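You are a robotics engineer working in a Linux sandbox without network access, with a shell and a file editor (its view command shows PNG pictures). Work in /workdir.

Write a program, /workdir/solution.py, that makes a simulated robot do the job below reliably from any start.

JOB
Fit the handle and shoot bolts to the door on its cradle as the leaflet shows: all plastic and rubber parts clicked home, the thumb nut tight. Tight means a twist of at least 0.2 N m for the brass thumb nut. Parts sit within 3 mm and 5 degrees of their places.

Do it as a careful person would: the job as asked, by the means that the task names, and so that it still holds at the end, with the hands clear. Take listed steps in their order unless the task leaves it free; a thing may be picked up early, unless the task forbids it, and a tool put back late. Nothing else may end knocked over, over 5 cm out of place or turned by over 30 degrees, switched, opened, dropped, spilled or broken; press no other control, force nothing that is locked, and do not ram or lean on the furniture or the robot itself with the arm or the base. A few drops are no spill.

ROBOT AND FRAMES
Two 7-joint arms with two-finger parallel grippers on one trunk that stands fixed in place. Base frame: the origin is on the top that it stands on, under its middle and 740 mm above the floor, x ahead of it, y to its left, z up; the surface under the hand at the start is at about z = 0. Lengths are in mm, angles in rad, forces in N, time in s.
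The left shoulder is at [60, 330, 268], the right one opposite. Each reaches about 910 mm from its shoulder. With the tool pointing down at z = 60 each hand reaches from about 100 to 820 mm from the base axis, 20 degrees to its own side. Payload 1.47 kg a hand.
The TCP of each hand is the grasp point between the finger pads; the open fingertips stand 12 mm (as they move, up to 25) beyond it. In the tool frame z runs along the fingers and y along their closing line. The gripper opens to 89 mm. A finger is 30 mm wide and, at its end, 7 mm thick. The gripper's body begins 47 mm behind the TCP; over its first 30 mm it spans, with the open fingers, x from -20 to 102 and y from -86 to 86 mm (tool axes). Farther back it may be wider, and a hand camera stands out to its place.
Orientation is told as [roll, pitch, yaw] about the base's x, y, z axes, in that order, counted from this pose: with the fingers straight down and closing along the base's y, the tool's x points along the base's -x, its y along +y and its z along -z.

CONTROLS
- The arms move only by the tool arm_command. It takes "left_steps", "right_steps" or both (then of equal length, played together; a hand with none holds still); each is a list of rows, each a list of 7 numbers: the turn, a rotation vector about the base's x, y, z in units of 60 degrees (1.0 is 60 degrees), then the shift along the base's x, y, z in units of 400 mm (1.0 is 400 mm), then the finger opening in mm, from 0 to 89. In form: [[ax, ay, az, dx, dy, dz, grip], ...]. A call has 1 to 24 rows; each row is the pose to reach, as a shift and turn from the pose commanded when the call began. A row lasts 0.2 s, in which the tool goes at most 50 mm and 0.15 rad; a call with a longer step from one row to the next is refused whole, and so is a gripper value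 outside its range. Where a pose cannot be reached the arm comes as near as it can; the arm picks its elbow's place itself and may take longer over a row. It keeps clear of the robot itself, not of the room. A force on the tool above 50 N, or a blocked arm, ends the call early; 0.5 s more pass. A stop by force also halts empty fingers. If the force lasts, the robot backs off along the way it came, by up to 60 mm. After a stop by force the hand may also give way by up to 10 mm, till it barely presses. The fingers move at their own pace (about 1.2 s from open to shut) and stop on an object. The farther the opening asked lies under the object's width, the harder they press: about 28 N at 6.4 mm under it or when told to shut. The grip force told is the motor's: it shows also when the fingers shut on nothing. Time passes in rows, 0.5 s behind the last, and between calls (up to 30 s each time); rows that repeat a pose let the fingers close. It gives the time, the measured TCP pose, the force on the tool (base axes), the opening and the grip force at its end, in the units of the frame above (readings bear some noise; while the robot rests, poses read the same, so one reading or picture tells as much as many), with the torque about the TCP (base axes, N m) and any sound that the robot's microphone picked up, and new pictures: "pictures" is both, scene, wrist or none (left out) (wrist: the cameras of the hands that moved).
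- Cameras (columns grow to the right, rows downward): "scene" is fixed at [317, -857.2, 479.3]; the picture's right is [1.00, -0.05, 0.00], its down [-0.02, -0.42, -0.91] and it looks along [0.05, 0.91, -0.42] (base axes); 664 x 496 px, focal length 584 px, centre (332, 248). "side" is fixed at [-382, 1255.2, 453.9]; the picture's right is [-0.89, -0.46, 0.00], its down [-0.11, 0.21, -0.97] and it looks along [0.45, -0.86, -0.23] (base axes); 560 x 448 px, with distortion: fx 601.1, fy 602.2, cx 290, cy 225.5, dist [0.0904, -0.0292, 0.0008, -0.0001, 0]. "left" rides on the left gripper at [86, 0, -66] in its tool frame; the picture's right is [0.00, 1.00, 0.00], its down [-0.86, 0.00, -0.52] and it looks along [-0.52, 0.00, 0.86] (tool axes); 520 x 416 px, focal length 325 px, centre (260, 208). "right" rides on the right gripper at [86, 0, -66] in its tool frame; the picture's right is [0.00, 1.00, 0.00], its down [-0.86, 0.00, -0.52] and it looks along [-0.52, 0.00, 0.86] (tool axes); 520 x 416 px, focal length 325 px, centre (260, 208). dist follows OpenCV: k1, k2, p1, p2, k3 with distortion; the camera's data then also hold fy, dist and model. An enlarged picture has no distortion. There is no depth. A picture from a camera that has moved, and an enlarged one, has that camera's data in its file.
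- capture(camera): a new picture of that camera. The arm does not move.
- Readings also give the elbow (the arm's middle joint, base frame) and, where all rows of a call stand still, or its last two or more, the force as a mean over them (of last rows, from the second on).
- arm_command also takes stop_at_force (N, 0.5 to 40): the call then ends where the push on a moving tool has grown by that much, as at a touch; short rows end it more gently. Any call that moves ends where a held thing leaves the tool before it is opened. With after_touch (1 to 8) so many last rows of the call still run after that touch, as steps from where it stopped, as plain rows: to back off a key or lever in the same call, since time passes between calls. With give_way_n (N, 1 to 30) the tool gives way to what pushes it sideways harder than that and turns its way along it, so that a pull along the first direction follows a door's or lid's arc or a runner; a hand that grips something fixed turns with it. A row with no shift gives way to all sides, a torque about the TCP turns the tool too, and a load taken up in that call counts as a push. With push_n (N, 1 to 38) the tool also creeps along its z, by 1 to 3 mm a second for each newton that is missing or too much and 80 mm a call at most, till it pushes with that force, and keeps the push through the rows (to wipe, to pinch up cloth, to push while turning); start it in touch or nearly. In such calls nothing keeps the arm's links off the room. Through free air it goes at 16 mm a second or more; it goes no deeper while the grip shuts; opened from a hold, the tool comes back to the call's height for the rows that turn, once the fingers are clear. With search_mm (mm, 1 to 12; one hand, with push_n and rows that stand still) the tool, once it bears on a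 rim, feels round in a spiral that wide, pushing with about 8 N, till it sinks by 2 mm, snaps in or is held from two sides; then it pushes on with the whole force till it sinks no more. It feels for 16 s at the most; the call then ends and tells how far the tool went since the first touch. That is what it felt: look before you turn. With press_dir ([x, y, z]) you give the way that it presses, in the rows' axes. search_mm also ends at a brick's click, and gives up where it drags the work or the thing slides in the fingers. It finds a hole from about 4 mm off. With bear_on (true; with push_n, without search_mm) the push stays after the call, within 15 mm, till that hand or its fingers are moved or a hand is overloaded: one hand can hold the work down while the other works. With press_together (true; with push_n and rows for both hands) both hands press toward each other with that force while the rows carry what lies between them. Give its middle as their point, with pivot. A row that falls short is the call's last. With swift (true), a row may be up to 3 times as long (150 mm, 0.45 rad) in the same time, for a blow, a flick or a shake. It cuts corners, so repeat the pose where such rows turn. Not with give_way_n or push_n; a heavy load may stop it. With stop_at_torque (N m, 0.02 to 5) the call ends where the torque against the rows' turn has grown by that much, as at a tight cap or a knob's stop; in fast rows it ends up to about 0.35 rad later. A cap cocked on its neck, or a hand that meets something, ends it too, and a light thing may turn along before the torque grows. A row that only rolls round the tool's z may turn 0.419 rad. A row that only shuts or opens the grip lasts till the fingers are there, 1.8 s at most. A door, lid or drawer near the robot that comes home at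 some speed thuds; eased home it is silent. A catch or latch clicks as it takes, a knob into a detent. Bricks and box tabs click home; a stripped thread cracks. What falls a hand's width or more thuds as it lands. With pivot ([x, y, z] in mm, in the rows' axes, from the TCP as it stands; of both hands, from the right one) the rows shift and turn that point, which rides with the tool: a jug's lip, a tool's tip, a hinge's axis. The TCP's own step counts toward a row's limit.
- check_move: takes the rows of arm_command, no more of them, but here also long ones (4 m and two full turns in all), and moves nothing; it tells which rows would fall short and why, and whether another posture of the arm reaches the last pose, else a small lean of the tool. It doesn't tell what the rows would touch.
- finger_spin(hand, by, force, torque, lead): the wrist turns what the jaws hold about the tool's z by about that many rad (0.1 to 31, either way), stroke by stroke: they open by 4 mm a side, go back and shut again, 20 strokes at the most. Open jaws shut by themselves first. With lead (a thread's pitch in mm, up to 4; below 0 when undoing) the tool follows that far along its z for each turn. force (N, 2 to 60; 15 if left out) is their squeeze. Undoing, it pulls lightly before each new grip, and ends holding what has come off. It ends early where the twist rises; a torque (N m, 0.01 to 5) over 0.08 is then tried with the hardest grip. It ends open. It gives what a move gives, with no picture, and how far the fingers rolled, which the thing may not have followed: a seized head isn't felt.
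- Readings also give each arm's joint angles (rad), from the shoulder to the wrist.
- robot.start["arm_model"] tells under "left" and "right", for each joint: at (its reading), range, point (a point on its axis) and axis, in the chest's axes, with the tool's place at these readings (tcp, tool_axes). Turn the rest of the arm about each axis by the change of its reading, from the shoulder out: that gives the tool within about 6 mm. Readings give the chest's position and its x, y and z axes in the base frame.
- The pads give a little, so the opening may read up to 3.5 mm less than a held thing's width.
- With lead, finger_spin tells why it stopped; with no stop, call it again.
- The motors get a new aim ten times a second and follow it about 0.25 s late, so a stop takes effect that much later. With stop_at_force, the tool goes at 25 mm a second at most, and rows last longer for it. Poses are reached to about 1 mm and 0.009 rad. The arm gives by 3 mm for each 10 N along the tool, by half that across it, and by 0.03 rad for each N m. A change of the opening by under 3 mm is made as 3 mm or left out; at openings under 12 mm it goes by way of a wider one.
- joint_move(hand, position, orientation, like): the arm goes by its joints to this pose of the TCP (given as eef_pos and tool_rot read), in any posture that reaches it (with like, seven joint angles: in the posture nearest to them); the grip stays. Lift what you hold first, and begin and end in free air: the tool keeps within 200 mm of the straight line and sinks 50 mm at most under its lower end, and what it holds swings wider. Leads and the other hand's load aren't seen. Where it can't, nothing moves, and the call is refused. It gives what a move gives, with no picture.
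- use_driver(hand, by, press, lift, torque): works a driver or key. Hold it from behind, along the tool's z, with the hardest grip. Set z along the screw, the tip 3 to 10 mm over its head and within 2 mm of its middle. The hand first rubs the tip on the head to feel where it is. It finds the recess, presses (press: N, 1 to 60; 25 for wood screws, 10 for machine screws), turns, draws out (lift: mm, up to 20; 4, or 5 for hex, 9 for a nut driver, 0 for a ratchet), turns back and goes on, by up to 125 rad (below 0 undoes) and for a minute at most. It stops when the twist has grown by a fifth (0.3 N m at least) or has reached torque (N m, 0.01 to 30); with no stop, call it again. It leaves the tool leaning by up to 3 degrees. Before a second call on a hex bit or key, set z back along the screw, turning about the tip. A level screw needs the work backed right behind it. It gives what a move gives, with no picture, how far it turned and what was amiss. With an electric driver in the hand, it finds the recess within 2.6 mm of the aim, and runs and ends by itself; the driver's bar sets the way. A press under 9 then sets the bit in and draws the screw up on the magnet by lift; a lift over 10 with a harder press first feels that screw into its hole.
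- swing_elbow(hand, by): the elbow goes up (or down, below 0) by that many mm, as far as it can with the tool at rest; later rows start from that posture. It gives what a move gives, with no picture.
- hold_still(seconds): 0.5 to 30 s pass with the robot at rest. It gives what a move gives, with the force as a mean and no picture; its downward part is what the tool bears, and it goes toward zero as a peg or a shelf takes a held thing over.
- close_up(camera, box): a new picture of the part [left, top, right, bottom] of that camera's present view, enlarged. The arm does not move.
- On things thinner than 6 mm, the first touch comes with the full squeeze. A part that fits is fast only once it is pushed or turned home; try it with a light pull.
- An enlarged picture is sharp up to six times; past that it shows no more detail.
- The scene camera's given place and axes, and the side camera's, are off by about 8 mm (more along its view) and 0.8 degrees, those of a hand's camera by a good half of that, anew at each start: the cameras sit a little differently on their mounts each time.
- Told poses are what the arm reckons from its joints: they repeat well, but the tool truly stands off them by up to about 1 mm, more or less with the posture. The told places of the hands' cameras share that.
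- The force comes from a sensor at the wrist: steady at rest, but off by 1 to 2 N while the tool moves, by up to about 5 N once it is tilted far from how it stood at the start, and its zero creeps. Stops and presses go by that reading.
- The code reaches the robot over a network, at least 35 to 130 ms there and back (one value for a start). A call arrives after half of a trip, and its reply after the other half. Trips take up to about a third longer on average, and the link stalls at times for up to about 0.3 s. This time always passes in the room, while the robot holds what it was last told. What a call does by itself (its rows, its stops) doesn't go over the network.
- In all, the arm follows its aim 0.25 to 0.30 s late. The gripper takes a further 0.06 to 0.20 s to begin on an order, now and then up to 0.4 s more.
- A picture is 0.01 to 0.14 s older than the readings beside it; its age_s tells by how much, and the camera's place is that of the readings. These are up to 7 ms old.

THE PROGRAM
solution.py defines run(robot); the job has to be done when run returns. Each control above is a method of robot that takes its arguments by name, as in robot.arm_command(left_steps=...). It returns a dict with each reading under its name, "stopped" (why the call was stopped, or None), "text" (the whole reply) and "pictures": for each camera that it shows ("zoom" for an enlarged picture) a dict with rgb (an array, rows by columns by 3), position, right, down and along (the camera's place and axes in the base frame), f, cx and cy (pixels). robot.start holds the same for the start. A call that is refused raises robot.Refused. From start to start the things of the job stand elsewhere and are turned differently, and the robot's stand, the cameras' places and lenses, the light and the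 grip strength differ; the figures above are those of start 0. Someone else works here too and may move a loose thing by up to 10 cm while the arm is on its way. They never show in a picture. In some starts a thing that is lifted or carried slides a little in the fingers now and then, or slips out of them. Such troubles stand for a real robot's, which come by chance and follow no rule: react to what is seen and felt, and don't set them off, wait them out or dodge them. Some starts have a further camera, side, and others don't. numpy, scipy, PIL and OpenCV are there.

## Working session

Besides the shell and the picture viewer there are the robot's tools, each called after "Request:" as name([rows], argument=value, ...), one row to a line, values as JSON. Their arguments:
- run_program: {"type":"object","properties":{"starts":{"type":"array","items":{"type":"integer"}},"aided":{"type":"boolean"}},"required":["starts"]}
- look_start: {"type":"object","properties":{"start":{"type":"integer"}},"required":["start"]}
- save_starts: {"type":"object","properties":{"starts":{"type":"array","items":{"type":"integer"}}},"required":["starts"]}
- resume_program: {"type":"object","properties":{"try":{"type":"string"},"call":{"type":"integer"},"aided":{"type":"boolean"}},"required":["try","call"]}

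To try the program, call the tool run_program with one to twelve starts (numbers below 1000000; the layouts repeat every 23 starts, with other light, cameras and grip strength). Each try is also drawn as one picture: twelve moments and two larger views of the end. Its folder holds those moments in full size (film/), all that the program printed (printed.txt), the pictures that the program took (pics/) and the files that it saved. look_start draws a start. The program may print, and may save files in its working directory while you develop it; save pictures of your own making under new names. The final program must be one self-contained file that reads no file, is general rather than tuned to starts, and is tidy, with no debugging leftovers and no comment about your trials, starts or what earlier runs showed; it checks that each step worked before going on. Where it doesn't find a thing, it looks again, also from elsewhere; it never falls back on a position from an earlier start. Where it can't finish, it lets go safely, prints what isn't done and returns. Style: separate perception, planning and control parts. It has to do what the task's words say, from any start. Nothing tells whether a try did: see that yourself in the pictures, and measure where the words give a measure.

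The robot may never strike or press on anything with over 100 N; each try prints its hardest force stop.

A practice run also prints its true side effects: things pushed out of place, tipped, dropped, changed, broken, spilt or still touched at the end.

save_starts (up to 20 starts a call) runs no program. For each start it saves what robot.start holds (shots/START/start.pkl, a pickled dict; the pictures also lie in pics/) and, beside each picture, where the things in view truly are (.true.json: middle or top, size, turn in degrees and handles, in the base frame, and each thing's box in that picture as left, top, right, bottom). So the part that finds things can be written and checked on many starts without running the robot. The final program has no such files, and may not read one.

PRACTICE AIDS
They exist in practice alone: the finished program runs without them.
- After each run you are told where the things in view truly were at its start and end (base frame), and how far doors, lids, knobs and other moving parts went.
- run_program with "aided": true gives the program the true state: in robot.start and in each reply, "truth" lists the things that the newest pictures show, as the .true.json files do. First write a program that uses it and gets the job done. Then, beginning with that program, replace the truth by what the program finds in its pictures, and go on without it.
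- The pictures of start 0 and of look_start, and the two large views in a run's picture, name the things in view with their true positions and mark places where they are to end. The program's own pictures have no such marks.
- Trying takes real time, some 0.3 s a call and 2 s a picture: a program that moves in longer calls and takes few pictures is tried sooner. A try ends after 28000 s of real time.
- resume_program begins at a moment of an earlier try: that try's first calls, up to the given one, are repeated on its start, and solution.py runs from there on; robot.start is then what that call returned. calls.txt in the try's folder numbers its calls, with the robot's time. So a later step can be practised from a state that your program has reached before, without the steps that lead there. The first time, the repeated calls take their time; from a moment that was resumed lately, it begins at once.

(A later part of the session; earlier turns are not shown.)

```bash
cd /workdir && python dev/v.py 54 113 950 1100 1 | cut -c1-200 | head -60; echo ======; python dev/v.py 54 119 895 1010 1 | cut -c1-200 | head -50
```

```text
  > pose_from_one Fit([204.3 -635.1 7.8 y90.0 t90.0] s0.79 n229) f174 share (0.99) misfit 2.4
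  < journey (12.72 Grip(r [178.4 -635.1 28.0 y0.0 t125.0] w16/32 room1.6 hold[-0.0, 5.5, 4.9]) Grip(r [299.0 -524.4 43.9 y60.3 t145.0] w16/25 room1.2 hold[0.0, 5.5, 4.9] -> [289.0 -541.9 18.0 y-29.7 t
  > fit Fit([203.5 -636.3 7.8 y-89.9 t90.2] s0.79 n215) f175 share (0.87) misfit 1.4
  > pose_in_hand Fit([288.5 -543.1 46.5 y-29.7 t0.2] s0.52 n128) f176 share (0.74) misfit 1.7
  > fit Fit([315.6 -491.5 0.3 y0.5 t0.0] s0.51 n98) f177
  seat shift [-2.97 -3.75  0.  ]
#529 t975.8 arm_c {saf: 3} r 296.5,-527.1,46.7 -0.005,-0.611,-2.082 F0.4,0.2,0.8 g15.1/27 STOP 3 (right hand): F
#530 t977.2 arm_c {'push_n': 6, 'give_way_n': 1.5} r 296.5,-527.0,46.6 -0.005,-0.616,-2.084 F-0.9,1.2,6.7 g15.1/28
#532 t979.0 arm_c {saf: 3} r 296.8,-528.0,46.3 -0.006,-0.613,-2.082 F0.6,0.7,0.8 g15.1/28 STOP 2 (right hand): F
#533 t980.5 arm_c {'push_n': 6, 'give_way_n': 1.5} r 296.9,-527.9,46.2 -0.005,-0.616,-2.084 F-0.9,1.5,6.5 g15.1/28
#535 t982.3 arm_c {saf: 3} r 298.1,-528.8,46.5 -0.005,-0.613,-2.082 F0.3,0.2,0.8 g15.1/28 STOP 2 (right hand): F
#536 t983.7 arm_c {'push_n': 6, 'give_way_n': 1.5} r 298.1,-528.8,46.5 -0.003,-0.613,-2.082 F0.5,0.8,3.6 g15.1/28
#538 t985.5 arm_c {saf: 3} r 298.2,-528.7,46.5 -0.005,-0.613,-2.082 F0.2,0.3,0.9 g15.1/28 STOP 2 (right hand): F
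986   < lower False 0.0s
  > pose_in_hand Fit([289.4 -542.2 47.4 y-29.6 t0.2] s0.45 n128) f178 share (0.74) misfit 0.4
  > fit Fit([315.6 -491.5 0.2 y0.6 t0.0] s0.52 n99) f179
  seat shift [-3.08 -3.8   0.  ]
#544 t990.7 arm_c {saf: 3} r 295.6,-528.1,46.3 0.0,-0.609,-2.089 F1.0,0.0,1.0 g15.1/27 STOP 3 (right hand): F
#545 t992.1 arm_c {'push_n': 6, 'give_way_n': 1.5} r 295.6,-528.0,46.2 -0.001,-0.613,-2.091 F-0.7,0.8,6.6 g15.1/28
#547 t993.9 arm_c {saf: 3} r 297.3,-529.4,46.3 0.005,-0.616,-2.093 F0.3,0.1,1.3 g15.1/28 STOP 2 (right hand): F
#548 t995.3 arm_c {'push_n': 6, 'give_way_n': 1.5} r 297.2,-529.4,46.3 0.005,-0.617,-2.092 F0.2,1.2,5.9 g15.1/28
#550 t997.1 arm_c {saf: 3} r 297.3,-529.6,46.3 0.005,-0.616,-2.093 F-0.1,0.3,0.7 g15.1/28 STOP 2 (right hand): F
#551 t998.5 arm_c {'push_n': 6, 'give_way_n': 1.5} r 297.5,-529.6,46.2 0.003,-0.622,-2.093 F-1.3,1.1,6.5 g15.1/28
#553 t1000.3 arm_c {saf: 3} r 299.1,-530.2,46.2 0.005,-0.616,-2.092 F0.5,0.5,1.1 g15.1/28 STOP 2 (right hand): F
1000   < lower False 0.0s
  > pose_in_hand Fit([287.6 -541.3 47.9 y-29.7 t4.5] s0.57 n163) f180 share (0.67) misfit 1.8
  > fit Fit([315.6 -491.6 0.3 y0.5 t0.0] s0.52 n95) f181
  seat shift [-3.06 -3.87  0.  ]
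#559 t1006.2 arm_c {saf: 3} r 299.0,-526.1,44.5 0.0,-0.695,-2.091 F0.5,0.2,1.2 g15.1/28 STOP 3 (right hand): F
#560 t1007.6 arm_c {'push_n': 6, 'give_way_n': 1.5} r 299.2,-525.8,44.4 0.0,-0.7,-2.093 F-1.2,1.0,7.1 g15.1/28
#562 t1009.5 arm_c {saf: 3} r 300.5,-526.8,44.5 0.0,-0.695,-2.091 F0.5,0.0,1.2 g15.1/28 STOP 2 (right hand): F
#563 t1010.9 arm_c {'push_n': 6, 'give_way_n': 1.5} r 300.7,-526.8,44.4 0.0,-0.7,-2.094 F-1.2,0.7,6.8 g15.1/28
#565 t1012.7 arm_c {saf: 3} r 301.2,-527.9,44.4 0.0,-0.695,-2.091 F0.7,0.1,1.1 g15.1/27 STOP 2 (right hand): F
#566 t1014.1 arm_c {'push_n': 6, 'give_way_n': 1.5} r 301.3,-527.8,44.3 0.0,-0.698,-2.093 F-0.3,0.6,4.3 g15.1/28
#568 t1016.0 arm_c {saf: 3} r 301.2,-527.8,44.4 0.0,-0.695,-2.091 F0.4,0.2,1.1 g15.1/28 STOP 2 (right hand): F
1016   < lower False 0.0s
1017 == recover right
  < placement Grip(r [437.4 -92.7 31.1 y90.1 t129.5] w17/26 room3.9 hold[1.4, 5.9, 1.9]) 0.7s
#574 t1026.8 arm_c {saf: 3} r 437.0,-93.2,29.4 0.004,0.881,-1.567 F-0.1,0.4,0.8 g15.1/28 STOP 11 (right hand): F
1030 the buffer did not go into its place
1030 == inspect buffer@[435.6 -71.5 7.1 y-0.0 t90.0]
  > pose_from_one Fit([440.7 -70.4 7.8 y-179.5 t90.1] s0.78 n243) f182 share (1.00) misfit 5.4
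  > pose_from_two Fit([440.6 -69.6 9.8 y-179.8 t90.1] s0.67 n448) f183 f184 share (1.00 1.00) misfit 2.1
  > best_fit Fit([318.0 -487.7 0.1 y-0.0 t0.0] s0.67 n292) f185
  < journey (11.27 Grip(r [440.9 -97.0 25.5 y90.5 t114.9] w16/32 room1.4 hold[0.0, 6.8, 3.2]) Grip(r [303.3 -532.8 44.6 y30.0 t155.0] w16/25 room1.7 hold[-0.0, 6.8, 3.2] -> [287.9 -541.6 18.1 y-60.0 t
  > fit Fit([441.1 -69.2 7.8 y0.6 t90.3] s0.79 n219) f186 share (1.00) misfit 1.4
  > pose_in_hand Fit([287.0 -540.3 46.2 y-60.0 t2.4] s0.54 n164) f187 share (0.73) misfit 2.9
  < placement Grip(r [303.9 -534.5 44.2 y30.0 t157.3] w16/25 room1.4 hold[1.8, 7.5, 2.4]) 0.0s
  > pose_in_hand Fit([288.0 -542.3 45.6 y-60.0 t0.1] s0.51 n168) f188 share (0.79) misfit 0.7
  > fit Fit([316.1 -489.5 0.3 y-0.1 t0.0] s0.56 n98) f189
  seat shift [-1.88 -1.73  0.  ]
#601 t1067.8 arm_c {saf: 3} r 302.2,-535.5,47.5 -0.001,-0.396,-2.617 F-0.2,0.3,0.7 g15.1/28 STOP 2 (right hand): F
#602 t1069.2 arm_c {'push_n': 6, 'give_way_n': 1.5} r 302.3,-535.1,47.0 0.007,-0.4,-2.618 F0.0,2.6,5.3 g15.1/28
#604 t1071.0 arm_c {saf: 3} r 302.3,-535.2,47.1 0.007,-0.398,-2.62 F-0.3,0.4,1.1 g15.1/28 STOP 1 (right hand): F
#605 t1072.4 arm_c {'push_n': 6, 'give_way_n': 1.5} r 302.2,-534.5,45.5 0.005,-0.401,-2.621 F0.3,-0.2,0.4 g15.1/28
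  > fit Fit([285.8 -543.4 14.1 y-60.0 t0.3] s0.91 n219) f190 share (1.00) misfit 0.3
  > best_fit Fit([317.8 -487.7 0.2 y-0.1 t0.0] s0.68 n278) f191
  < journey (1.62 Grip(r [285.8 -541.5 42.3 y-90.0 t179.7] w16/32 room2.4 hold[0.0, -2.0, 2.5]) Grip(r [315.6 -323.5 94.7 y-0.0 t180.0] w16/25 room5.0 hold[0.0, -2.0, 2.5] -> [317.6 -323.5 66.5 y-90.0
  > fit Fit([288.9 -540.2 14.1 y180.0 t0.3] s0.86 n218) f192 share (0.97) misfit 4.5
1088 == recover right
======
  > pose_from_one Fit([351.9 -588.7 7.8 y-83.3 t89.7] s0.85 n229) f172 share (0.99) misfit 0.7
  < journey (18.43 Grip(r [377.2 -585.7 30.4 y-173.3 t125.3] w16/23 room0.3 hold[0.0, 7.7, 4.5]) Grip(r [268.8 -738.0 43.5 y165.3 t145.0] w16/25 room0.8 hold[-0.0, 7.7, 4.5] -> [290.5 -743.7 17.9 y75.
  > fit Fit([352.1 -588.8 7.8 y96.7 t90.0] s0.90 n214) f173 share (1.00) misfit 0.3
  > pose_in_hand Fit([290.3 -743.2 45.9 y75.5 t0.4] s0.62 n129) f174 share (0.90) misfit 1.8
  > fit Fit([321.9 -689.8 0.2 y0.4 t0.1] s0.71 n97) f175
  seat shift [ 1.64 -0.29  0.  ]
#514 t923.9 arm_c {saf: 3} r 270.7,-738.6,46.1 -0.007,-0.613,-0.253 F-0.7,0.6,-0.7 g15.1/28 STOP 2 (right hand): F
#515 t925.3 arm_c {'push_n': 6, 'give_way_n': 1.5} r 270.6,-738.7,46.0 -0.01,-0.62,-0.248 F-0.8,1.2,4.9 g15.1/28
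#517 t927.1 arm_c {saf: 3} r 270.5,-738.7,46.1 -0.007,-0.612,-0.253 F-0.9,0.1,0.0 g15.1/28 STOP 2 (right hand): F
#518 t928.6 arm_c {'push_n': 6, 'give_way_n': 1.5} r 270.4,-738.9,46.0 -0.006,-0.62,-0.25 F-1.2,0.8,4.9 g15.1/28
#520 t930.5 arm_c {saf: 3} r 270.5,-738.8,46.1 0.0,-0.615,-0.255 F-0.6,0.8,0.2 g15.1/28 STOP 2 (right hand): F
#521 t931.9 arm_c {'push_n': 6, 'give_way_n': 1.5} r 270.4,-738.9,46.0 -0.005,-0.621,-0.249 F-1.1,1.2,5.1 g15.1/28
#523 t933.6 arm_c {saf: 3} r 270.3,-738.8,46.1 0.0,-0.615,-0.255 F-0.8,0.8,0.3 g15.1/28 STOP 1 (right hand): F
934   < lower False 0.0s
  > pose_in_hand Fit([291.0 -743.7 47.0 y75.4 t0.3] s0.67 n128) f176 share (0.95) misfit 0.2
  > fit Fit([321.8 -689.8 0.2 y0.4 t0.1] s0.65 n98) f177
  seat shift [ 1.61 -0.31  0.  ]
#529 t938.6 arm_c {saf: 3} r 271.8,-738.7,46.2 -0.005,-0.616,-0.253 F-0.6,0.6,-0.6 g15.1/28 STOP 3 (right hand): F
#530 t940.0 arm_c {'push_n': 6, 'give_way_n': 1.5} r 271.6,-738.7,46.0 -0.007,-0.625,-0.251 F0.3,1.8,6.7 g15.1/28
#532 t941.8 arm_c {saf: 3} r 271.6,-738.7,46.2 -0.005,-0.616,-0.255 F-1.0,0.6,0.1 g15.1/28 STOP 2 (right hand): F
#533 t943.2 arm_c {'push_n': 6, 'give_way_n': 1.5} r 271.6,-738.8,46.1 -0.007,-0.621,-0.251 F-1.0,1.5,5.0 g15.1/28
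#535 t945.0 arm_c {saf: 3} r 271.5,-738.8,46.2 -0.005,-0.616,-0.255 F-0.8,0.8,0.3 g15.1/28 STOP 2 (right hand): F
#536 t946.4 arm_c {'push_n': 6, 'give_way_n': 1.5} r 271.4,-739.2,46.0 0.002,-0.625,-0.253 F-0.9,0.7,4.7 g15.1/28
#538 t948.2 arm_c {saf: 3} r 270.9,-738.3,46.0 0.002,-0.623,-0.257 F-1.3,0.8,0.9 g15.1/28 STOP 2 (right hand): F
948   < lower False 0.0s
  > pose_in_hand Fit([290.9 -743.7 46.6 y75.4 t0.3] s0.66 n127) f178 share (0.85) misfit 0.8
  > fit Fit([323.1 -690.1 0.2 y0.2 t0.1] s0.57 n98) f179
  seat shift [ 2.82 -0.62  0.  ]
#544 t953.3 arm_c {saf: 3} r 270.1,-738.3,46.1 -0.005,-0.614,-0.251 F-0.6,0.5,-0.5 g15.1/28 STOP 3 (right hand): F
#545 t954.9 arm_c {'push_n': 6, 'give_way_n': 1.5} r 269.8,-738.2,45.4 -0.007,-0.616,-0.25 F-1.7,1.8,6.7 g15.1/28
#547 t956.7 arm_c {saf: 3} r 269.6,-738.0,45.1 -0.005,-0.613,-0.251 F-0.9,0.8,-0.7 g15.1/27 STOP 2 (right hand): F
#548 t958.1 arm_c {'push_n': 6, 'give_way_n': 1.5} r 268.7,-736.6,42.9 -0.005,-0.614,-0.252 F-1.2,0.4,1.4 g15.1/28
#550 t959.9 arm_c {saf: 3} r 268.6,-736.4,43.0 -0.005,-0.612,-0.251 F-0.5,0.3,-0.9 g15.1/27 STOP 1 (right hand): F
#551 t961.2 arm_c {'push_n': 6, 'give_way_n': 1.5} r 268.8,-737.3,43.0 -0.005,-0.616,-0.251 F-1.2,1.0,6.0 g15.1/28
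#553 t963.1 arm_c {saf: 3} r 268.7,-737.2,43.2 -0.004,-0.613,-0.252 F-0.3,0.3,-0.6 g15.1/28 STOP 1 (right hand): F
963   < lower False 0.0s
964 == recover right
  < placement Grip(r [259.7 -846.7 31.8 y-149.6 t125.0] w17/26 room5.4 hold[0.1, 8.2, 2.2]) 0.7s
#560 t974.2 arm_c {saf: 3} r 260.3,-846.1,30.2 -0.002,0.963,0.524 F-0.8,0.7,0.3 g15.1/28 STOP 11 (right hand): F
976 the buffer did not go into its place
976 == inspect buffer@[240.2 -857.9 7.3 y119.8 t90.2]
  > pose_from_one Fit([239.4 -861.2 7.8 y-59.9 t89.8] s0.91 n245) f180 share (0.99) misfit 3.5
  > pose_from_two Fit([238.8 -861.5 9.4 y-59.9 t90.5] s0.76 n473) f181 f182 share (1.00 0.98) misfit 1.7
  > best_fit Fit([319.2 -688.6 0.1 y0.2 t0.0] s0.88 n311) f183
  < journey (10.58 Grip(r [262.3 -847.9 27.9 y-149.8 t115.2] w16/32 room3.7 hold[0.0, 9.1, 3.3]) Grip(r [272.2 -752.7 44.6 y-149.8 t155.0] w16/25 room1.8 hold[0.0, 9.1, 3.3] -> [289.4 -742.7 18.1 y120
  > fit Fit([238.9 -861.2 7.8 y120.0 t90.0] s0.91 n217) f184 share (1.00) misfit 0.6
  > pose_in_hand Fit([288.1 -741.2 46.0 y120.5 t0.2] s0.69 n162) f185 share (0.92) misfit 2.0
  > fit Fit([319.7 -687.2 0.0 y0.2 t0.0] s0.78 n167) f186
  seat shift [0.53 1.39 0.  ]
#585 t1004.6 arm_c {saf: 3} r 274.0,-753.1,46.3 -0.009,-0.441,0.532 F-1.0,0.4,-0.2 g15.1/28 STOP 3 (right hand): F
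```

Request:
run_program(starts=[122,123,124,125,126,127,128,129,130,131,132,133])

```text
start 122: the program ran to its end; ended at 1333 s after 742 calls; force stops 0; side effects: none; picture: runs/055_start122/film.png
truly, at the start (base frame, mm): door handle middle [503.0, 552.0, 43.0], turned 94.0 degrees; loft door panel middle [444.0, 142.0, 13.0], turned -89.0 degrees; bolt crank middle [608.0, 404.0, 8.0], turned -130.0 degrees; shoot bolt middle [334.0, 446.0, 19.0], turned 17.0 degrees; shoot bolt middle [347.0, 402.0, 19.0], turned 17.0 degrees; spindle washer middle [410.0, -136.0, 23.0], turned -90.0 degrees; spindle bush middle [266.0, -297.0, 7.0], turned 130.0 degrees; door buffer middle [243.0, -362.0, 8.0], turned -139.0 degrees; push-on clip middle [478.0, -141.0, 6.0], turned 36.0 degrees; bolt guide middle [521.0, -193.0, 7.0], turned 112.0 degrees; bolt guide middle [411.0, -318.0, 7.0], turned -63.0 degrees; bolt guide middle [357.0, -119.0, 17.0], turned -13.0 degrees; bolt guide middle [100.0, -213.0, 7.0], turned -169.0 degrees; brass thumb nut middle [309.0, -246.0, 21.0], turned -122.0 degrees; leaflet middle [636.0, 128.0, 133.0], turned -89.0 degrees; board of door fittings middle [320.0, -190.0, 14.0], turned -90.0 degrees
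truly, at the end (base frame, mm): door handle middle [260.0, 94.0, 55.0], turned -90.0 degrees; loft door panel middle [279.0, 126.0, 65.0], turned -90.0 degrees; bolt crank middle [261.0, 126.0, 74.0], turned 90.0 degrees; shoot bolt middle [241.0, 220.0, 72.0], turned 90.0 degrees; shoot bolt middle [280.0, 32.0, 72.0], turned -90.0 degrees; spindle washer middle [260.0, 125.0, 83.0], turned -91.0 degrees; spindle bush middle [261.0, 126.0, 60.0], turned 88.0 degrees; push-on clip middle [281.0, 126.0, 80.0], turned -172.0 degrees; door buffer middle [322.0, -24.0, 69.0], turned 83.0 degrees; push-on clip middle [241.0, 125.0, 80.0], turned 51.0 degrees; door buffer middle [322.0, 276.0, 69.0], turned 17.0 degrees; bolt guide middle [241.0, 266.0, 73.0], turned -90.0 degrees; bolt guide middle [241.0, 196.0, 73.0], turned 90.0 degrees; bolt guide middle [281.0, 56.0, 73.0], turned -90.0 degrees; bolt guide middle [281.0, -14.0, 73.0], turned 90.0 degrees; brass thumb nut middle [260.0, 125.0, 91.0], turned -124.0 degrees

END calls 742 sim 1332.6 real 1761 cpu 144

start 123: the program ran to its end; ended at 1386 s after 839 calls; force stops 0; side effects: none; picture: runs/055_start123/film.png
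truly, at the start (base frame, mm): door handle middle [640.0, -65.0, 43.0], turned 100.0 degrees; loft door panel middle [453.0, -408.0, 13.0], turned -87.0 degrees; bolt crank middle [428.0, -25.0, 8.0], turned 10.0 degrees; shoot bolt middle [189.0, -77.0, 19.0], turned -3.0 degrees; shoot bolt middle [186.0, -123.0, 19.0], turned -3.0 degrees; spindle washer middle [410.0, -636.0, 23.0], turned -90.0 degrees; spindle bush middle [65.0, -691.0, 7.0], turned -51.0 degrees; push-on clip middle [233.0, -345.0, 18.0], turned -66.0 degrees; door buffer middle [123.0, -454.0, 8.0], turned 8.0 degrees; push-on clip middle [253.0, -407.0, 18.0], turned -56.0 degrees; door buffer middle [162.0, -585.0, 8.0], turned -92.0 degrees; bolt guide middle [430.0, -820.0, 7.0], turned -83.0 degrees; bolt guide middle [69.0, -749.0, 7.0], turned -72.0 degrees; bolt guide middle [155.0, -852.0, 7.0], turned 2.0 degrees; bolt guide middle [520.0, -704.0, 7.0], turned 152.0 degrees; brass thumb nut middle [380.0, -706.0, 21.0], turned -141.0 degrees
truly, at the end (base frame, mm): door handle middle [260.0, -406.0, 55.0], turned -90.0 degrees; loft door panel middle [279.0, -375.0, 65.0], turned -90.0 degrees; bolt crank middle [261.0, -375.0, 74.0], turned -90.0 degrees; shoot bolt middle [241.0, -280.0, 72.0], turned 90.0 degrees; shoot bolt middle [281.0, -469.0, 72.0], turned -90.0 degrees; spindle washer middle [261.0, -375.0, 83.0], turned -93.0 degrees; spindle bush middle [261.0, -375.0, 59.0], turned 71.0 degrees; door buffer middle [321.0, -225.0, 69.0], turned -144.0 degrees; door buffer middle [322.0, -525.0, 69.0], turned -127.0 degrees; bolt guide middle [241.0, -235.0, 73.0], turned -90.0 degrees; bolt guide middle [281.0, -445.0, 73.0], turned 91.0 degrees; bolt guide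 middle [241.0, -305.0, 73.0], turned -90.0 degrees; bolt guide middle [281.0, -515.0, 73.0], turned -90.0 degrees; brass thumb nut middle [260.0, -375.0, 91.0], turned -54.0 degrees; board of door fittings middle [320.0, -689.0, 14.0], turned -90.0 degrees; locker shelf middle [258.0, -1080.0, 8.0], turned 0.0 degrees

END calls 839 sim 1386.2 real 1704 cpu 166

start 124: the program ran to its end; ended at 1205 s after 695 calls; force stops 0; side effects: none; picture: runs/055_start124/film.png
truly, at the start (base frame, mm): door handle middle [448.0, 215.0, 43.0], turned -102.0 degrees; loft door panel middle [451.0, -93.0, 13.0], turned -87.0 degrees; bolt crank middle [109.0, 185.0, 8.0], turned 111.0 degrees; shoot bolt middle [298.0, 219.0, 19.0], turned -7.0 degrees; shoot bolt middle [293.0, 173.0, 19.0], turned -7.0 degrees; spindle washer middle [358.0, -329.0, 23.0], turned -93.0 degrees; spindle bush middle [201.0, -545.0, 7.0], turned -77.0 degrees; push-on clip middle [130.0, -116.0, 6.0], turned 93.0 degrees; door buffer middle [317.0, -525.0, 8.0], turned 67.0 degrees; push-on clip middle [267.0, -390.0, 20.0], turned 84.0 degrees; door buffer middle [383.0, -570.0, 8.0], turned 65.0 degrees; bolt guide middle [542.0, -479.0, 7.0], turned -100.0 degrees; bolt guide middle [597.0, -307.0, 7.0], turned 46.0 degrees; bolt guide middle [151.0, -235.0, 7.0], turned -43.0 degrees; bolt guide middle [510.0, -345.0, 7.0], turned -138.0 degrees; brass thumb nut middle [476.0, -478.0, 7.0], turned -2.0 degrees
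truly, at the end (base frame, mm): door handle middle [260.0, -107.0, 55.0], turned -90.0 degrees; loft door panel middle [279.0, -75.0, 65.0], turned -90.0 degrees; bolt crank middle [260.0, -75.0, 74.0], turned 91.0 degrees; shoot bolt middle [240.0, 19.0, 72.0], turned 90.0 degrees; shoot bolt middle [280.0, -169.0, 72.0], turned -90.0 degrees; spindle washer middle [260.0, -75.0, 83.0], turned 26.0 degrees; spindle bush middle [260.0, -75.0, 59.0], turned -53.0 degrees; push-on clip middle [240.0, -75.0, 80.0], turned 62.0 degrees; door buffer middle [321.0, -225.0, 69.0], turned -77.0 degrees; push-on clip middle [280.0, -75.0, 80.0], turned -5.0 degrees; door buffer middle [320.0, 75.0, 69.0], turned -154.0 degrees; bolt guide middle [280.0, -145.0, 73.0], turned 90.0 degrees; bolt guide middle [239.0, 65.0, 73.0], turned 90.0 degrees; bolt guide middle [280.0, -215.0, 73.0], turned 90.0 degrees; bolt guide middle [240.0, -5.0, 73.0], turned 91.0 degrees; brass thumb nut middle [260.0, -75.0, 91.0], turned 27.0 degrees

END calls 695 sim 1204.6 real 1538 cpu 133

start 125: the program ran to its end; ended at 1132 s after 622 calls; force stops 0; side effects: none; picture: runs/055_start125/film.png
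truly, at the start (base frame, mm): door handle middle [522.0, 44.0, 43.0], turned 85.0 degrees; loft door panel middle [455.0, -333.0, 13.0], turned -89.0 degrees; bolt crank middle [86.0, -60.0, 8.0], turned 0.0 degrees; shoot bolt middle [325.0, -28.0, 19.0], turned 1.0 degrees; shoot bolt middle [326.0, -74.0, 19.0], turned 1.0 degrees; spindle washer middle [410.0, -636.0, 23.0], turned -90.0 degrees; spindle bush middle [303.0, -877.0, 7.0], turned -67.0 degrees; push-on clip middle [171.0, -545.0, 6.0], turned 90.0 degrees; door buffer middle [491.0, -739.0, 8.0], turned 30.0 degrees; push-on clip middle [465.0, -558.0, 6.0], turned 161.0 degrees; door buffer middle [63.0, -727.0, 8.0], turned 142.0 degrees; bolt guide middle [589.0, -651.0, 7.0], turned -156.0 degrees; bolt guide middle [246.0, -587.0, 10.0], turned 82.0 degrees; bolt guide middle [129.0, -811.0, 7.0], turned 143.0 degrees; bolt guide middle [72.0, -490.0, 7.0], turned -134.0 degrees; brass thumb nut middle [92.0, -665.0, 7.0], turned 151.0 degrees
truly, at the end (base frame, mm): door handle middle [260.0, -406.0, 55.0], turned -91.0 degrees; loft door panel middle [279.0, -374.0, 65.0], turned -90.0 degrees; bolt crank middle [261.0, -374.0, 74.0], turned -91.0 degrees; shoot bolt middle [241.0, -279.0, 72.0], turned 90.0 degrees; shoot bolt middle [281.0, -469.0, 72.0], turned -90.0 degrees; spindle washer middle [261.0, -374.0, 83.0], turned -74.0 degrees; spindle bush middle [261.0, -374.0, 59.0], turned 85.0 degrees; push-on clip middle [281.0, -375.0, 80.0], turned -105.0 degrees; door buffer middle [322.0, -524.0, 69.0], turned 58.0 degrees; push-on clip middle [241.0, -374.0, 80.0], turned 103.0 degrees; door buffer middle [322.0, -224.0, 69.0], turned -31.0 degrees; bolt guide middle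 [281.0, -514.0, 73.0], turned -90.0 degrees; bolt guide middle [281.0, -444.0, 73.0], turned 90.0 degrees; bolt guide middle [241.0, -234.0, 73.0], turned -90.0 degrees; bolt guide middle [241.0, -304.0, 73.0], turned -90.0 degrees; brass thumb nut middle [260.0, -375.0, 91.0], turned 178.0 degrees

END calls 622 sim 1131.6 real 1455 cpu 123

start 126: the program ran to its end; ended at 1426 s after 832 calls; force stops 0; side effects: none; picture: runs/055_start126/film.png
truly, at the start (base frame, mm): door handle middle [568.0, 248.0, 43.0], turned 175.0 degrees; loft door panel middle [456.0, -44.0, 13.0], turned -88.0 degrees; bolt crank middle [236.0, 305.0, 8.0], turned 117.0 degrees; shoot bolt middle [185.0, 228.0, 19.0], turned 0.0 degrees; shoot bolt middle [185.0, 182.0, 19.0], turned 0.0 degrees; spindle washer middle [397.0, -326.0, 23.0], turned -92.0 degrees; spindle bush middle [492.0, -382.0, 7.0], turned -30.0 degrees; push-on clip middle [330.0, -70.0, 18.0], turned -24.0 degrees; door buffer middle [404.0, -497.0, 8.0], turned 149.0 degrees; push-on clip middle [205.0, -200.0, 18.0], turned -118.0 degrees; door buffer middle [312.0, -557.0, 8.0], turned 6.0 degrees; bolt guide middle [366.0, -548.0, 7.0], turned 86.0 degrees; bolt guide middle [174.0, -153.0, 7.0], turned 159.0 degrees; bolt guide middle [96.0, -459.0, 7.0], turned -48.0 degrees; bolt guide middle [507.0, -323.0, 7.0], turned 107.0 degrees; brass thumb nut middle [196.0, -535.0, 7.0], turned 160.0 degrees
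truly, at the end (base frame, mm): door handle middle [260.0, -106.0, 55.0], turned -90.0 degrees; loft door panel middle [279.0, -74.0, 65.0], turned -90.0 degrees; bolt crank middle [260.0, -74.0, 74.0], turned -92.0 degrees; shoot bolt middle [240.0, 21.0, 72.0], turned 90.0 degrees; shoot bolt middle [280.0, -169.0, 72.0], turned -90.0 degrees; spindle washer middle [260.0, -74.0, 83.0], turned -5.0 degrees; spindle bush middle [260.0, -74.0, 60.0], turned -32.0 degrees; push-on clip middle [280.0, -75.0, 80.0], turned -38.0 degrees; door buffer middle [321.0, 76.0, 69.0], turned -150.0 degrees; push-on clip middle [240.0, -73.0, 80.0], turned -116.0 degrees; door buffer middle [321.0, -224.0, 69.0], turned 60.0 degrees; bolt guide middle [240.0, -4.0, 73.0], turned -90.0 degrees; bolt guide middle [280.0, -214.0, 73.0], turned 90.0 degrees; bolt guide middle [240.0, 66.0, 73.0], turned -90.0 degrees; bolt guide middle [280.0, -144.0, 73.0], turned -90.0 degrees; brass thumb nut middle [260.0, -75.0, 91.0], turned 180.0 degrees

END calls 832 sim 1425.9 real 1849 cpu 227

start 127: the program ran to its end; ended at 1442 s after 879 calls; force stops 0; side effects: none; picture: runs/055_start127/film.png
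truly, at the start (base frame, mm): door handle middle [502.0, 519.0, 43.0], turned 61.0 degrees; loft door panel middle [454.0, 125.0, 13.0], turned -90.0 degrees; bolt crank middle [507.0, 388.0, 8.0], turned 58.0 degrees; shoot bolt middle [329.0, 464.0, 19.0], turned -2.0 degrees; shoot bolt middle [327.0, 418.0, 19.0], turned -2.0 degrees; spindle washer middle [410.0, -136.0, 23.0], turned -90.0 degrees; spindle bush middle [484.0, -200.0, 7.0], turned -140.0 degrees; push-on clip middle [320.0, -298.0, 6.0], turned 130.0 degrees; door buffer middle [494.0, -119.0, 8.0], turned 77.0 degrees; push-on clip middle [336.0, 74.0, 18.0], turned 72.0 degrees; door buffer middle [121.0, -20.0, 8.0], turned 64.0 degrees; bolt guide middle [114.0, 64.0, 7.0], turned 22.0 degrees; bolt guide middle [127.0, -89.0, 7.0], turned -64.0 degrees; bolt guide middle [121.0, -224.0, 7.0], turned -116.0 degrees; bolt guide middle [154.0, 114.0, 7.0], turned -81.0 degrees; brass thumb nut middle [343.0, -205.0, 21.0], turned 76.0 degrees
truly, at the end (base frame, mm): door handle middle [260.0, 94.0, 55.0], turned -90.0 degrees; loft door panel middle [278.0, 126.0, 65.0], turned -90.0 degrees; bolt crank middle [260.0, 126.0, 74.0], turned -90.0 degrees; shoot bolt middle [240.0, 220.0, 72.0], turned 90.0 degrees; shoot bolt middle [279.0, 31.0, 72.0], turned -90.0 degrees; spindle washer middle [260.0, 126.0, 83.0], turned -46.0 degrees; spindle bush middle [260.0, 126.0, 59.0], turned -93.0 degrees; push-on clip middle [280.0, 126.0, 80.0], turned -125.0 degrees; door buffer middle [321.0, 276.0, 69.0], turned -148.0 degrees; push-on clip middle [240.0, 126.0, 80.0], turned 16.0 degrees; door buffer middle [320.0, -24.0, 69.0], turned -32.0 degrees; bolt guide middle [279.0, -14.0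, 73.0], turned -90.0 degrees; bolt guide middle [240.0, 266.0, 73.0], turned -91.0 degrees; bolt guide middle [240.0, 196.0, 73.0], turned -90.0 degrees; bolt guide middle [279.0, 56.0, 73.0], turned -90.0 degrees; brass thumb nut middle [260.0, 125.0, 91.0], turned 136.0 degrees

END calls 879 sim 1441.5 real 1800 cpu 147

start 128: the program ran to its end; ended at 1206 s after 698 calls; force stops 0; side effects: none; picture: runs/055_start128/film.png
truly, at the start (base frame, mm): door handle middle [468.0, 129.0, 43.0], turned 117.0 degrees; loft door panel middle [447.0, -173.0, 13.0], turned -87.0 degrees; bolt crank middle [96.0, -146.0, 8.0], turned 153.0 degrees; shoot bolt middle [298.0, 176.0, 19.0], turned -6.0 degrees; shoot bolt middle [294.0, 130.0, 19.0], turned -6.0 degrees; spindle washer middle [410.0, -436.0, 23.0], turned -90.0 degrees; spindle bush middle [475.0, -389.0, 7.0], turned 74.0 degrees; push-on clip middle [156.0, -236.0, 7.0], turned -120.0 degrees; door buffer middle [118.0, -586.0, 8.0], turned -11.0 degrees; push-on clip middle [260.0, -605.0, 6.0], turned -93.0 degrees; door buffer middle [525.0, -462.0, 8.0], turned 164.0 degrees; bolt guide middle [63.0, -504.0, 7.0], turned 86.0 degrees; bolt guide middle [319.0, -639.0, 7.0], turned -136.0 degrees; bolt guide middle [551.0, -548.0, 7.0], turned 29.0 degrees; bolt guide middle [597.0, -409.0, 7.0], turned 97.0 degrees; brass thumb nut middle [259.0, -478.0, 21.0], turned -86.0 degrees
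truly, at the end (base frame, mm): door handle middle [260.0, -206.0, 55.0], turned -90.0 degrees; loft door panel middle [279.0, -175.0, 65.0], turned -90.0 degrees; bolt crank middle [260.0, -175.0, 74.0], turned 88.0 degrees; shoot bolt middle [281.0, -270.0, 72.0], turned -90.0 degrees; shoot bolt middle [240.0, -80.0, 72.0], turned 90.0 degrees; spindle washer middle [260.0, -175.0, 83.0], turned 28.0 degrees; spindle bush middle [260.0, -175.0, 60.0], turned 54.0 degrees; push-on clip middle [240.0, -174.0, 80.0], turned -12.0 degrees; door buffer middle [322.0, -325.0, 69.0], turned 149.0 degrees; push-on clip middle [280.0, -176.0, 80.0], turned -65.0 degrees; door buffer middle [321.0, -25.0, 69.0], turned 156.0 degrees; bolt guide middle [281.0, -315.0, 73.0], turned -89.0 degrees; bolt guide middle [240.0, -35.0, 73.0], turned 90.0 degrees; bolt guide middle [240.0, -105.0, 73.0], turned -90.0 degrees; bolt guide middle [280.0, -245.0, 73.0], turned 89.0 degrees; brass thumb nut middle [260.0, -175.0, 91.0], turned -42.0 degrees

END calls 698 sim 1206.4 real 1520 cpu 133

start 129: the program ran to its end; ended at 1451 s after 782 calls; force stops 0; side effects: none; picture: runs/055_start129/film.png
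truly, at the start (base frame, mm): door handle middle [552.0, 318.0, 43.0], turned 47.0 degrees; loft door panel middle [452.0, 65.0, 13.0], turned -88.0 degrees; bolt crank middle [253.0, 402.0, 8.0], turned -78.0 degrees; shoot bolt middle [335.0, 334.0, 19.0], turned 3.0 degrees; shoot bolt middle [337.0, 288.0, 19.0], turned 3.0 degrees; spindle washer middle [400.0, -217.0, 23.0], turned -90.0 degrees; spindle bush middle [300.0, -409.0, 7.0], turned 174.0 degrees; push-on clip middle [204.0, -323.0, 20.0], turned -125.0 degrees; door buffer middle [503.0, -421.0, 8.0], turned 30.0 degrees; push-on clip middle [467.0, -252.0, 6.0], turned -145.0 degrees; door buffer middle [59.0, -57.0, 8.0], turned -3.0 degrees; bolt guide middle [120.0, -58.0, 7.0], turned 177.0 degrees; bolt guide middle [128.0, -117.0, 7.0], turned 63.0 degrees; bolt guide middle [207.0, -422.0, 7.0], turned -66.0 degrees; bolt guide middle [567.0, -325.0, 7.0], turned -72.0 degrees; brass thumb nut middle [321.0, -290.0, 21.0], turned 114.0 degrees
truly, at the end (base frame, mm): door handle middle [260.0, -6.0, 55.0], turned -90.0 degrees; loft door panel middle [279.0, 25.0, 65.0], turned -90.0 degrees; bolt crank middle [261.0, 25.0, 74.0], turned -90.0 degrees; shoot bolt middle [240.0, 120.0, 72.0], turned 90.0 degrees; shoot bolt middle [281.0, -69.0, 72.0], turned -90.0 degrees; spindle washer middle [261.0, 26.0, 83.0], turned -91.0 degrees; spindle bush middle [261.0, 25.0, 59.0], turned -93.0 degrees; push-on clip middle [241.0, 26.0, 80.0], turned -134.0 degrees; door buffer middle [322.0, -125.0, 69.0], turned 88.0 degrees; push-on clip middle [281.0, 25.0, 80.0], turned -72.0 degrees; door buffer middle [321.0, 175.0, 69.0], turned -128.0 degrees; bolt guide middle [281.0, -115.0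, 73.0], turned -90.0 degrees; bolt guide middle [240.0, 95.0, 73.0], turned -90.0 degrees; bolt guide middle [281.0, -45.0, 73.0], turned -90.0 degrees; bolt guide middle [240.0, 165.0, 73.0], turned 90.0 degrees; brass thumb nut middle [260.0, 25.0, 91.0], turned -173.0 degrees

END calls 782 sim 1451.1 real 1899 cpu 196

start 130: the program ran to its end; ended at 1554 s after 917 calls; force stops 0; side effects: none; picture: runs/055_start130/film.png
truly, at the start (base frame, mm): door handle middle [256.0, 488.0, 43.0], turned 16.0 degrees; loft door panel middle [449.0, 114.0, 13.0], turned -91.0 degrees; bolt crank middle [482.0, 565.0, 8.0], turned -2.0 degrees; shoot bolt middle [349.0, 415.0, 19.0], turned -3.0 degrees; shoot bolt middle [347.0, 369.0, 19.0], turned -3.0 degrees; spindle washer middle [410.0, -136.0, 23.0], turned -90.0 degrees; spindle bush middle [168.0, -58.0, 7.0], turned -64.0 degrees; push-on clip middle [603.0, -115.0, 6.0], turned -105.0 degrees; door buffer middle [159.0, 118.0, 8.0], turned -1.0 degrees; push-on clip middle [239.0, -26.0, 18.0], turned -37.0 degrees; door buffer middle [507.0, -328.0, 8.0], turned 40.0 degrees; bolt guide middle [104.0, 67.0, 7.0], turned -99.0 degrees; bolt guide middle [164.0, 64.0, 7.0], turned -154.0 degrees; bolt guide middle [85.0, -2.0, 7.0], turned -153.0 degrees; bolt guide middle [114.0, -225.0, 7.0], turned -144.0 degrees; brass thumb nut middle [350.0, -315.0, 7.0], turned 42.0 degrees
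truly, at the end (base frame, mm): door handle middle [260.0, 94.0, 55.0], turned -90.0 degrees; loft door panel middle [279.0, 125.0, 65.0], turned -90.0 degrees; bolt crank middle [261.0, 125.0, 74.0], turned -91.0 degrees; shoot bolt middle [241.0, 220.0, 72.0], turned 90.0 degrees; shoot bolt middle [280.0, 31.0, 72.0], turned -90.0 degrees; spindle washer middle [260.0, 126.0, 83.0], turned -10.0 degrees; spindle bush middle [260.0, 125.0, 60.0], turned -166.0 degrees; push-on clip middle [281.0, 125.0, 80.0], turned -31.0 degrees; door buffer middle [321.0, -25.0, 69.0], turned 65.0 degrees; push-on clip middle [241.0, 126.0, 80.0], turned -23.0 degrees; door buffer middle [321.0, 275.0, 69.0], turned -174.0 degrees; bolt guide middle [280.0, 55.0, 73.0], turned -90.0 degrees; bolt guide middle [280.0, -15.0, 73.0], turned -90.0 degrees; bolt guide middle [240.0, 265.0, 73.0], turned -90.0 degrees; bolt guide middle [240.0, 195.0, 73.0], turned -90.0 degrees; brass thumb nut middle [260.0, 125.0, 91.0], turned -154.0 degrees

END calls 917 sim 1554.2 real 2051 cpu 196

start 131: the program ran to its end; ended at 1261 s after 739 calls; force stops 0; side effects: none; picture: runs/055_start131/film.png
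truly, at the start (base frame, mm): door handle middle [458.0, -49.0, 43.0], turned -166.0 degrees; loft door panel middle [454.0, -366.0, 13.0], turned -90.0 degrees; bolt crank middle [172.0, -1.0, 8.0], turned -171.0 degrees; shoot bolt middle [286.0, -72.0, 19.0], turned -3.0 degrees; shoot bolt middle [283.0, -118.0, 19.0], turned -3.0 degrees; spindle washer middle [410.0, -636.0, 23.0], turned -90.0 degrees; spindle bush middle [252.0, -599.0, 9.0], turned 74.0 degrees; push-on clip middle [273.0, -314.0, 18.0], turned 89.0 degrees; door buffer middle [473.0, -762.0, 8.0], turned -131.0 degrees; push-on clip middle [96.0, -682.0, 6.0], turned -178.0 degrees; door buffer middle [191.0, -609.0, 11.0], turned 168.0 degrees; bolt guide middle [227.0, -823.0, 7.0], turned -140.0 degrees; bolt guide middle [148.0, -512.0, 7.0], turned 32.0 degrees; bolt guide middle [493.0, -662.0, 7.0], turned 130.0 degrees; bolt guide middle [42.0, -499.0, 7.0], turned -107.0 degrees; brass thumb nut middle [254.0, -731.0, 21.0], turned 43.0 degrees
truly, at the end (base frame, mm): door handle middle [260.0, -406.0, 55.0], turned -91.0 degrees; loft door panel middle [279.0, -375.0, 65.0], turned -90.0 degrees; bolt crank middle [260.0, -375.0, 74.0], turned 89.0 degrees; shoot bolt middle [241.0, -281.0, 72.0], turned 90.0 degrees; shoot bolt middle [280.0, -469.0, 72.0], turned -90.0 degrees; spindle washer middle [261.0, -375.0, 83.0], turned 44.0 degrees; spindle bush middle [260.0, -375.0, 60.0], turned 152.0 degrees; push-on clip middle [240.0, -375.0, 80.0], turned -2.0 degrees; door buffer middle [321.0, -525.0, 69.0], turned -150.0 degrees; push-on clip middle [280.0, -375.0, 80.0], turned -59.0 degrees; door buffer middle [322.0, -225.0, 69.0], turned -32.0 degrees; bolt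 guide middle [280.0, -515.0, 73.0], turned -90.0 degrees; bolt guide middle [240.0, -305.0, 73.0], turned -90.0 degrees; bolt guide middle [241.0, -235.0, 73.0], turned -90.0 degrees; bolt guide middle [280.0, -445.0, 73.0], turned -90.0 degrees; brass thumb nut middle [260.0, -375.0, 91.0], turned 52.0 degrees

END calls 739 sim 1261.1 real 1645 cpu 151

start 132: the program ran to its end; ended at 1307 s after 712 calls; force stops 0; side effects: none; picture: runs/055_start132/film.png
truly, at the start (base frame, mm): door handle middle [490.0, 415.0, 43.0], turned -70.0 degrees; loft door panel middle [459.0, 128.0, 13.0], turned -90.0 degrees; bolt crank middle [313.0, 501.0, 8.0], turned 6.0 degrees; shoot bolt middle [267.0, 427.0, 19.0], turned -1.0 degrees; shoot bolt middle [267.0, 381.0, 19.0], turned -1.0 degrees; spindle washer middle [410.0, -136.0, 23.0], turned -90.0 degrees; spindle bush middle [340.0, -92.0, 7.0], turned -18.0 degrees; push-on clip middle [293.0, -101.0, 6.0], turned -127.0 degrees; door buffer middle [487.0, -154.0, 8.0], turned 73.0 degrees; push-on clip middle [505.0, -81.0, 6.0], turned 10.0 degrees; door buffer middle [152.0, -34.0, 8.0], turned -35.0 degrees; bolt guide middle [316.0, -298.0, 7.0], turned -57.0 degrees; bolt guide middle [480.0, -280.0, 7.0], turned 134.0 degrees; bolt guide middle [32.0, -126.0, 7.0], turned 16.0 degrees; bolt guide middle [121.0, -215.0, 7.0], turned -88.0 degrees; brass thumb nut middle [320.0, 18.0, 19.0], turned -147.0 degrees
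truly, at the end (base frame, mm): door handle middle [260.0, 94.0, 55.0], turned -91.0 degrees; loft door panel middle [279.0, 125.0, 65.0], turned -90.0 degrees; bolt crank middle [260.0, 125.0, 74.0], turned -90.0 degrees; shoot bolt middle [240.0, 220.0, 72.0], turned 90.0 degrees; shoot bolt middle [281.0, 31.0, 72.0], turned -90.0 degrees; spindle washer middle [261.0, 125.0, 83.0], turned -91.0 degrees; spindle bush middle [260.0, 125.0, 59.0], turned 103.0 degrees; push-on clip middle [280.0, 125.0, 80.0], turned 165.0 degrees; door buffer middle [321.0, 275.0, 69.0], turned 31.0 degrees; push-on clip middle [240.0, 125.0, 80.0], turned 41.0 degrees; door buffer middle [322.0, -25.0, 69.0], turned -49.0 degrees; bolt guide middle [280.0, 55.0, 73.0], turned 91.0 degrees; bolt guide middle [240.0, 195.0, 73.0], turned 90.0 degrees; bolt guide middle [240.0, 265.0, 73.0], turned -91.0 degrees; bolt guide middle [281.0, -15.0, 73.0], turned 90.0 degrees; brass thumb nut middle [260.0, 125.0, 91.0], turned -150.0 degrees

END calls 712 sim 1307.0 real 1743 cpu 140

start 133: the program ran to its end; ended at 1337 s after 862 calls; force stops 0; side effects: none; picture: runs/055_start133/film.png
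truly, at the start (base frame, mm): door handle middle [483.0, -38.0, 43.0], turned 163.0 degrees; loft door panel middle [454.0, -375.0, 13.0], turned -90.0 degrees; bolt crank middle [462.0, -121.0, 8.0], turned 72.0 degrees; shoot bolt middle [306.0, -67.0, 19.0], turned -14.0 degrees; shoot bolt middle [295.0, -112.0, 19.0], turned -14.0 degrees; spindle washer middle [426.0, -654.0, 23.0], turned -89.0 degrees; spindle bush middle [63.0, -760.0, 7.0], turned -81.0 degrees; push-on clip middle [243.0, -789.0, 20.0], turned 59.0 degrees; door buffer middle [556.0, -717.0, 8.0], turned -86.0 degrees; push-on clip middle [107.0, -585.0, 6.0], turned 127.0 degrees; door buffer middle [246.0, -870.0, 8.0], turned 31.0 degrees; bolt guide middle [158.0, -545.0, 7.0], turned -112.0 degrees; bolt guide middle [456.0, -592.0, 7.0], turned -1.0 degrees; bolt guide middle [126.0, -460.0, 7.0], turned 41.0 degrees; bolt guide middle [47.0, -663.0, 7.0], turned 15.0 degrees; brass thumb nut middle [237.0, -476.0, 19.0], turned 89.0 degrees
truly, at the end (base frame, mm): door handle middle [260.0, -406.0, 55.0], turned -90.0 degrees; loft door panel middle [279.0, -375.0, 65.0], turned -90.0 degrees; bolt crank middle [260.0, -375.0, 74.0], turned 90.0 degrees; shoot bolt middle [241.0, -280.0, 72.0], turned 90.0 degrees; shoot bolt middle [281.0, -469.0, 72.0], turned -90.0 degrees; spindle washer middle [260.0, -375.0, 83.0], turned -90.0 degrees; spindle bush middle [260.0, -375.0, 59.0], turned 53.0 degrees; push-on clip middle [280.0, -375.0, 80.0], turned 149.0 degrees; door buffer middle [321.0, -224.0, 69.0], turned -12.0 degrees; push-on clip middle [240.0, -375.0, 80.0], turned 127.0 degrees; door buffer middle [321.0, -524.0, 69.0], turned 136.0 degrees; bolt guide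 middle [240.0, -235.0, 73.0], turned -90.0 degrees; bolt guide middle [280.0, -445.0, 73.0], turned -90.0 degrees; bolt guide middle [240.0, -305.0, 73.0], turned -90.0 degrees; bolt guide middle [280.0, -515.0, 73.0], turned -90.0 degrees; brass thumb nut middle [260.0, -375.0, 91.0], turned 101.0 degrees

END calls 862 sim 1337.4 real 1765 cpu 159
```

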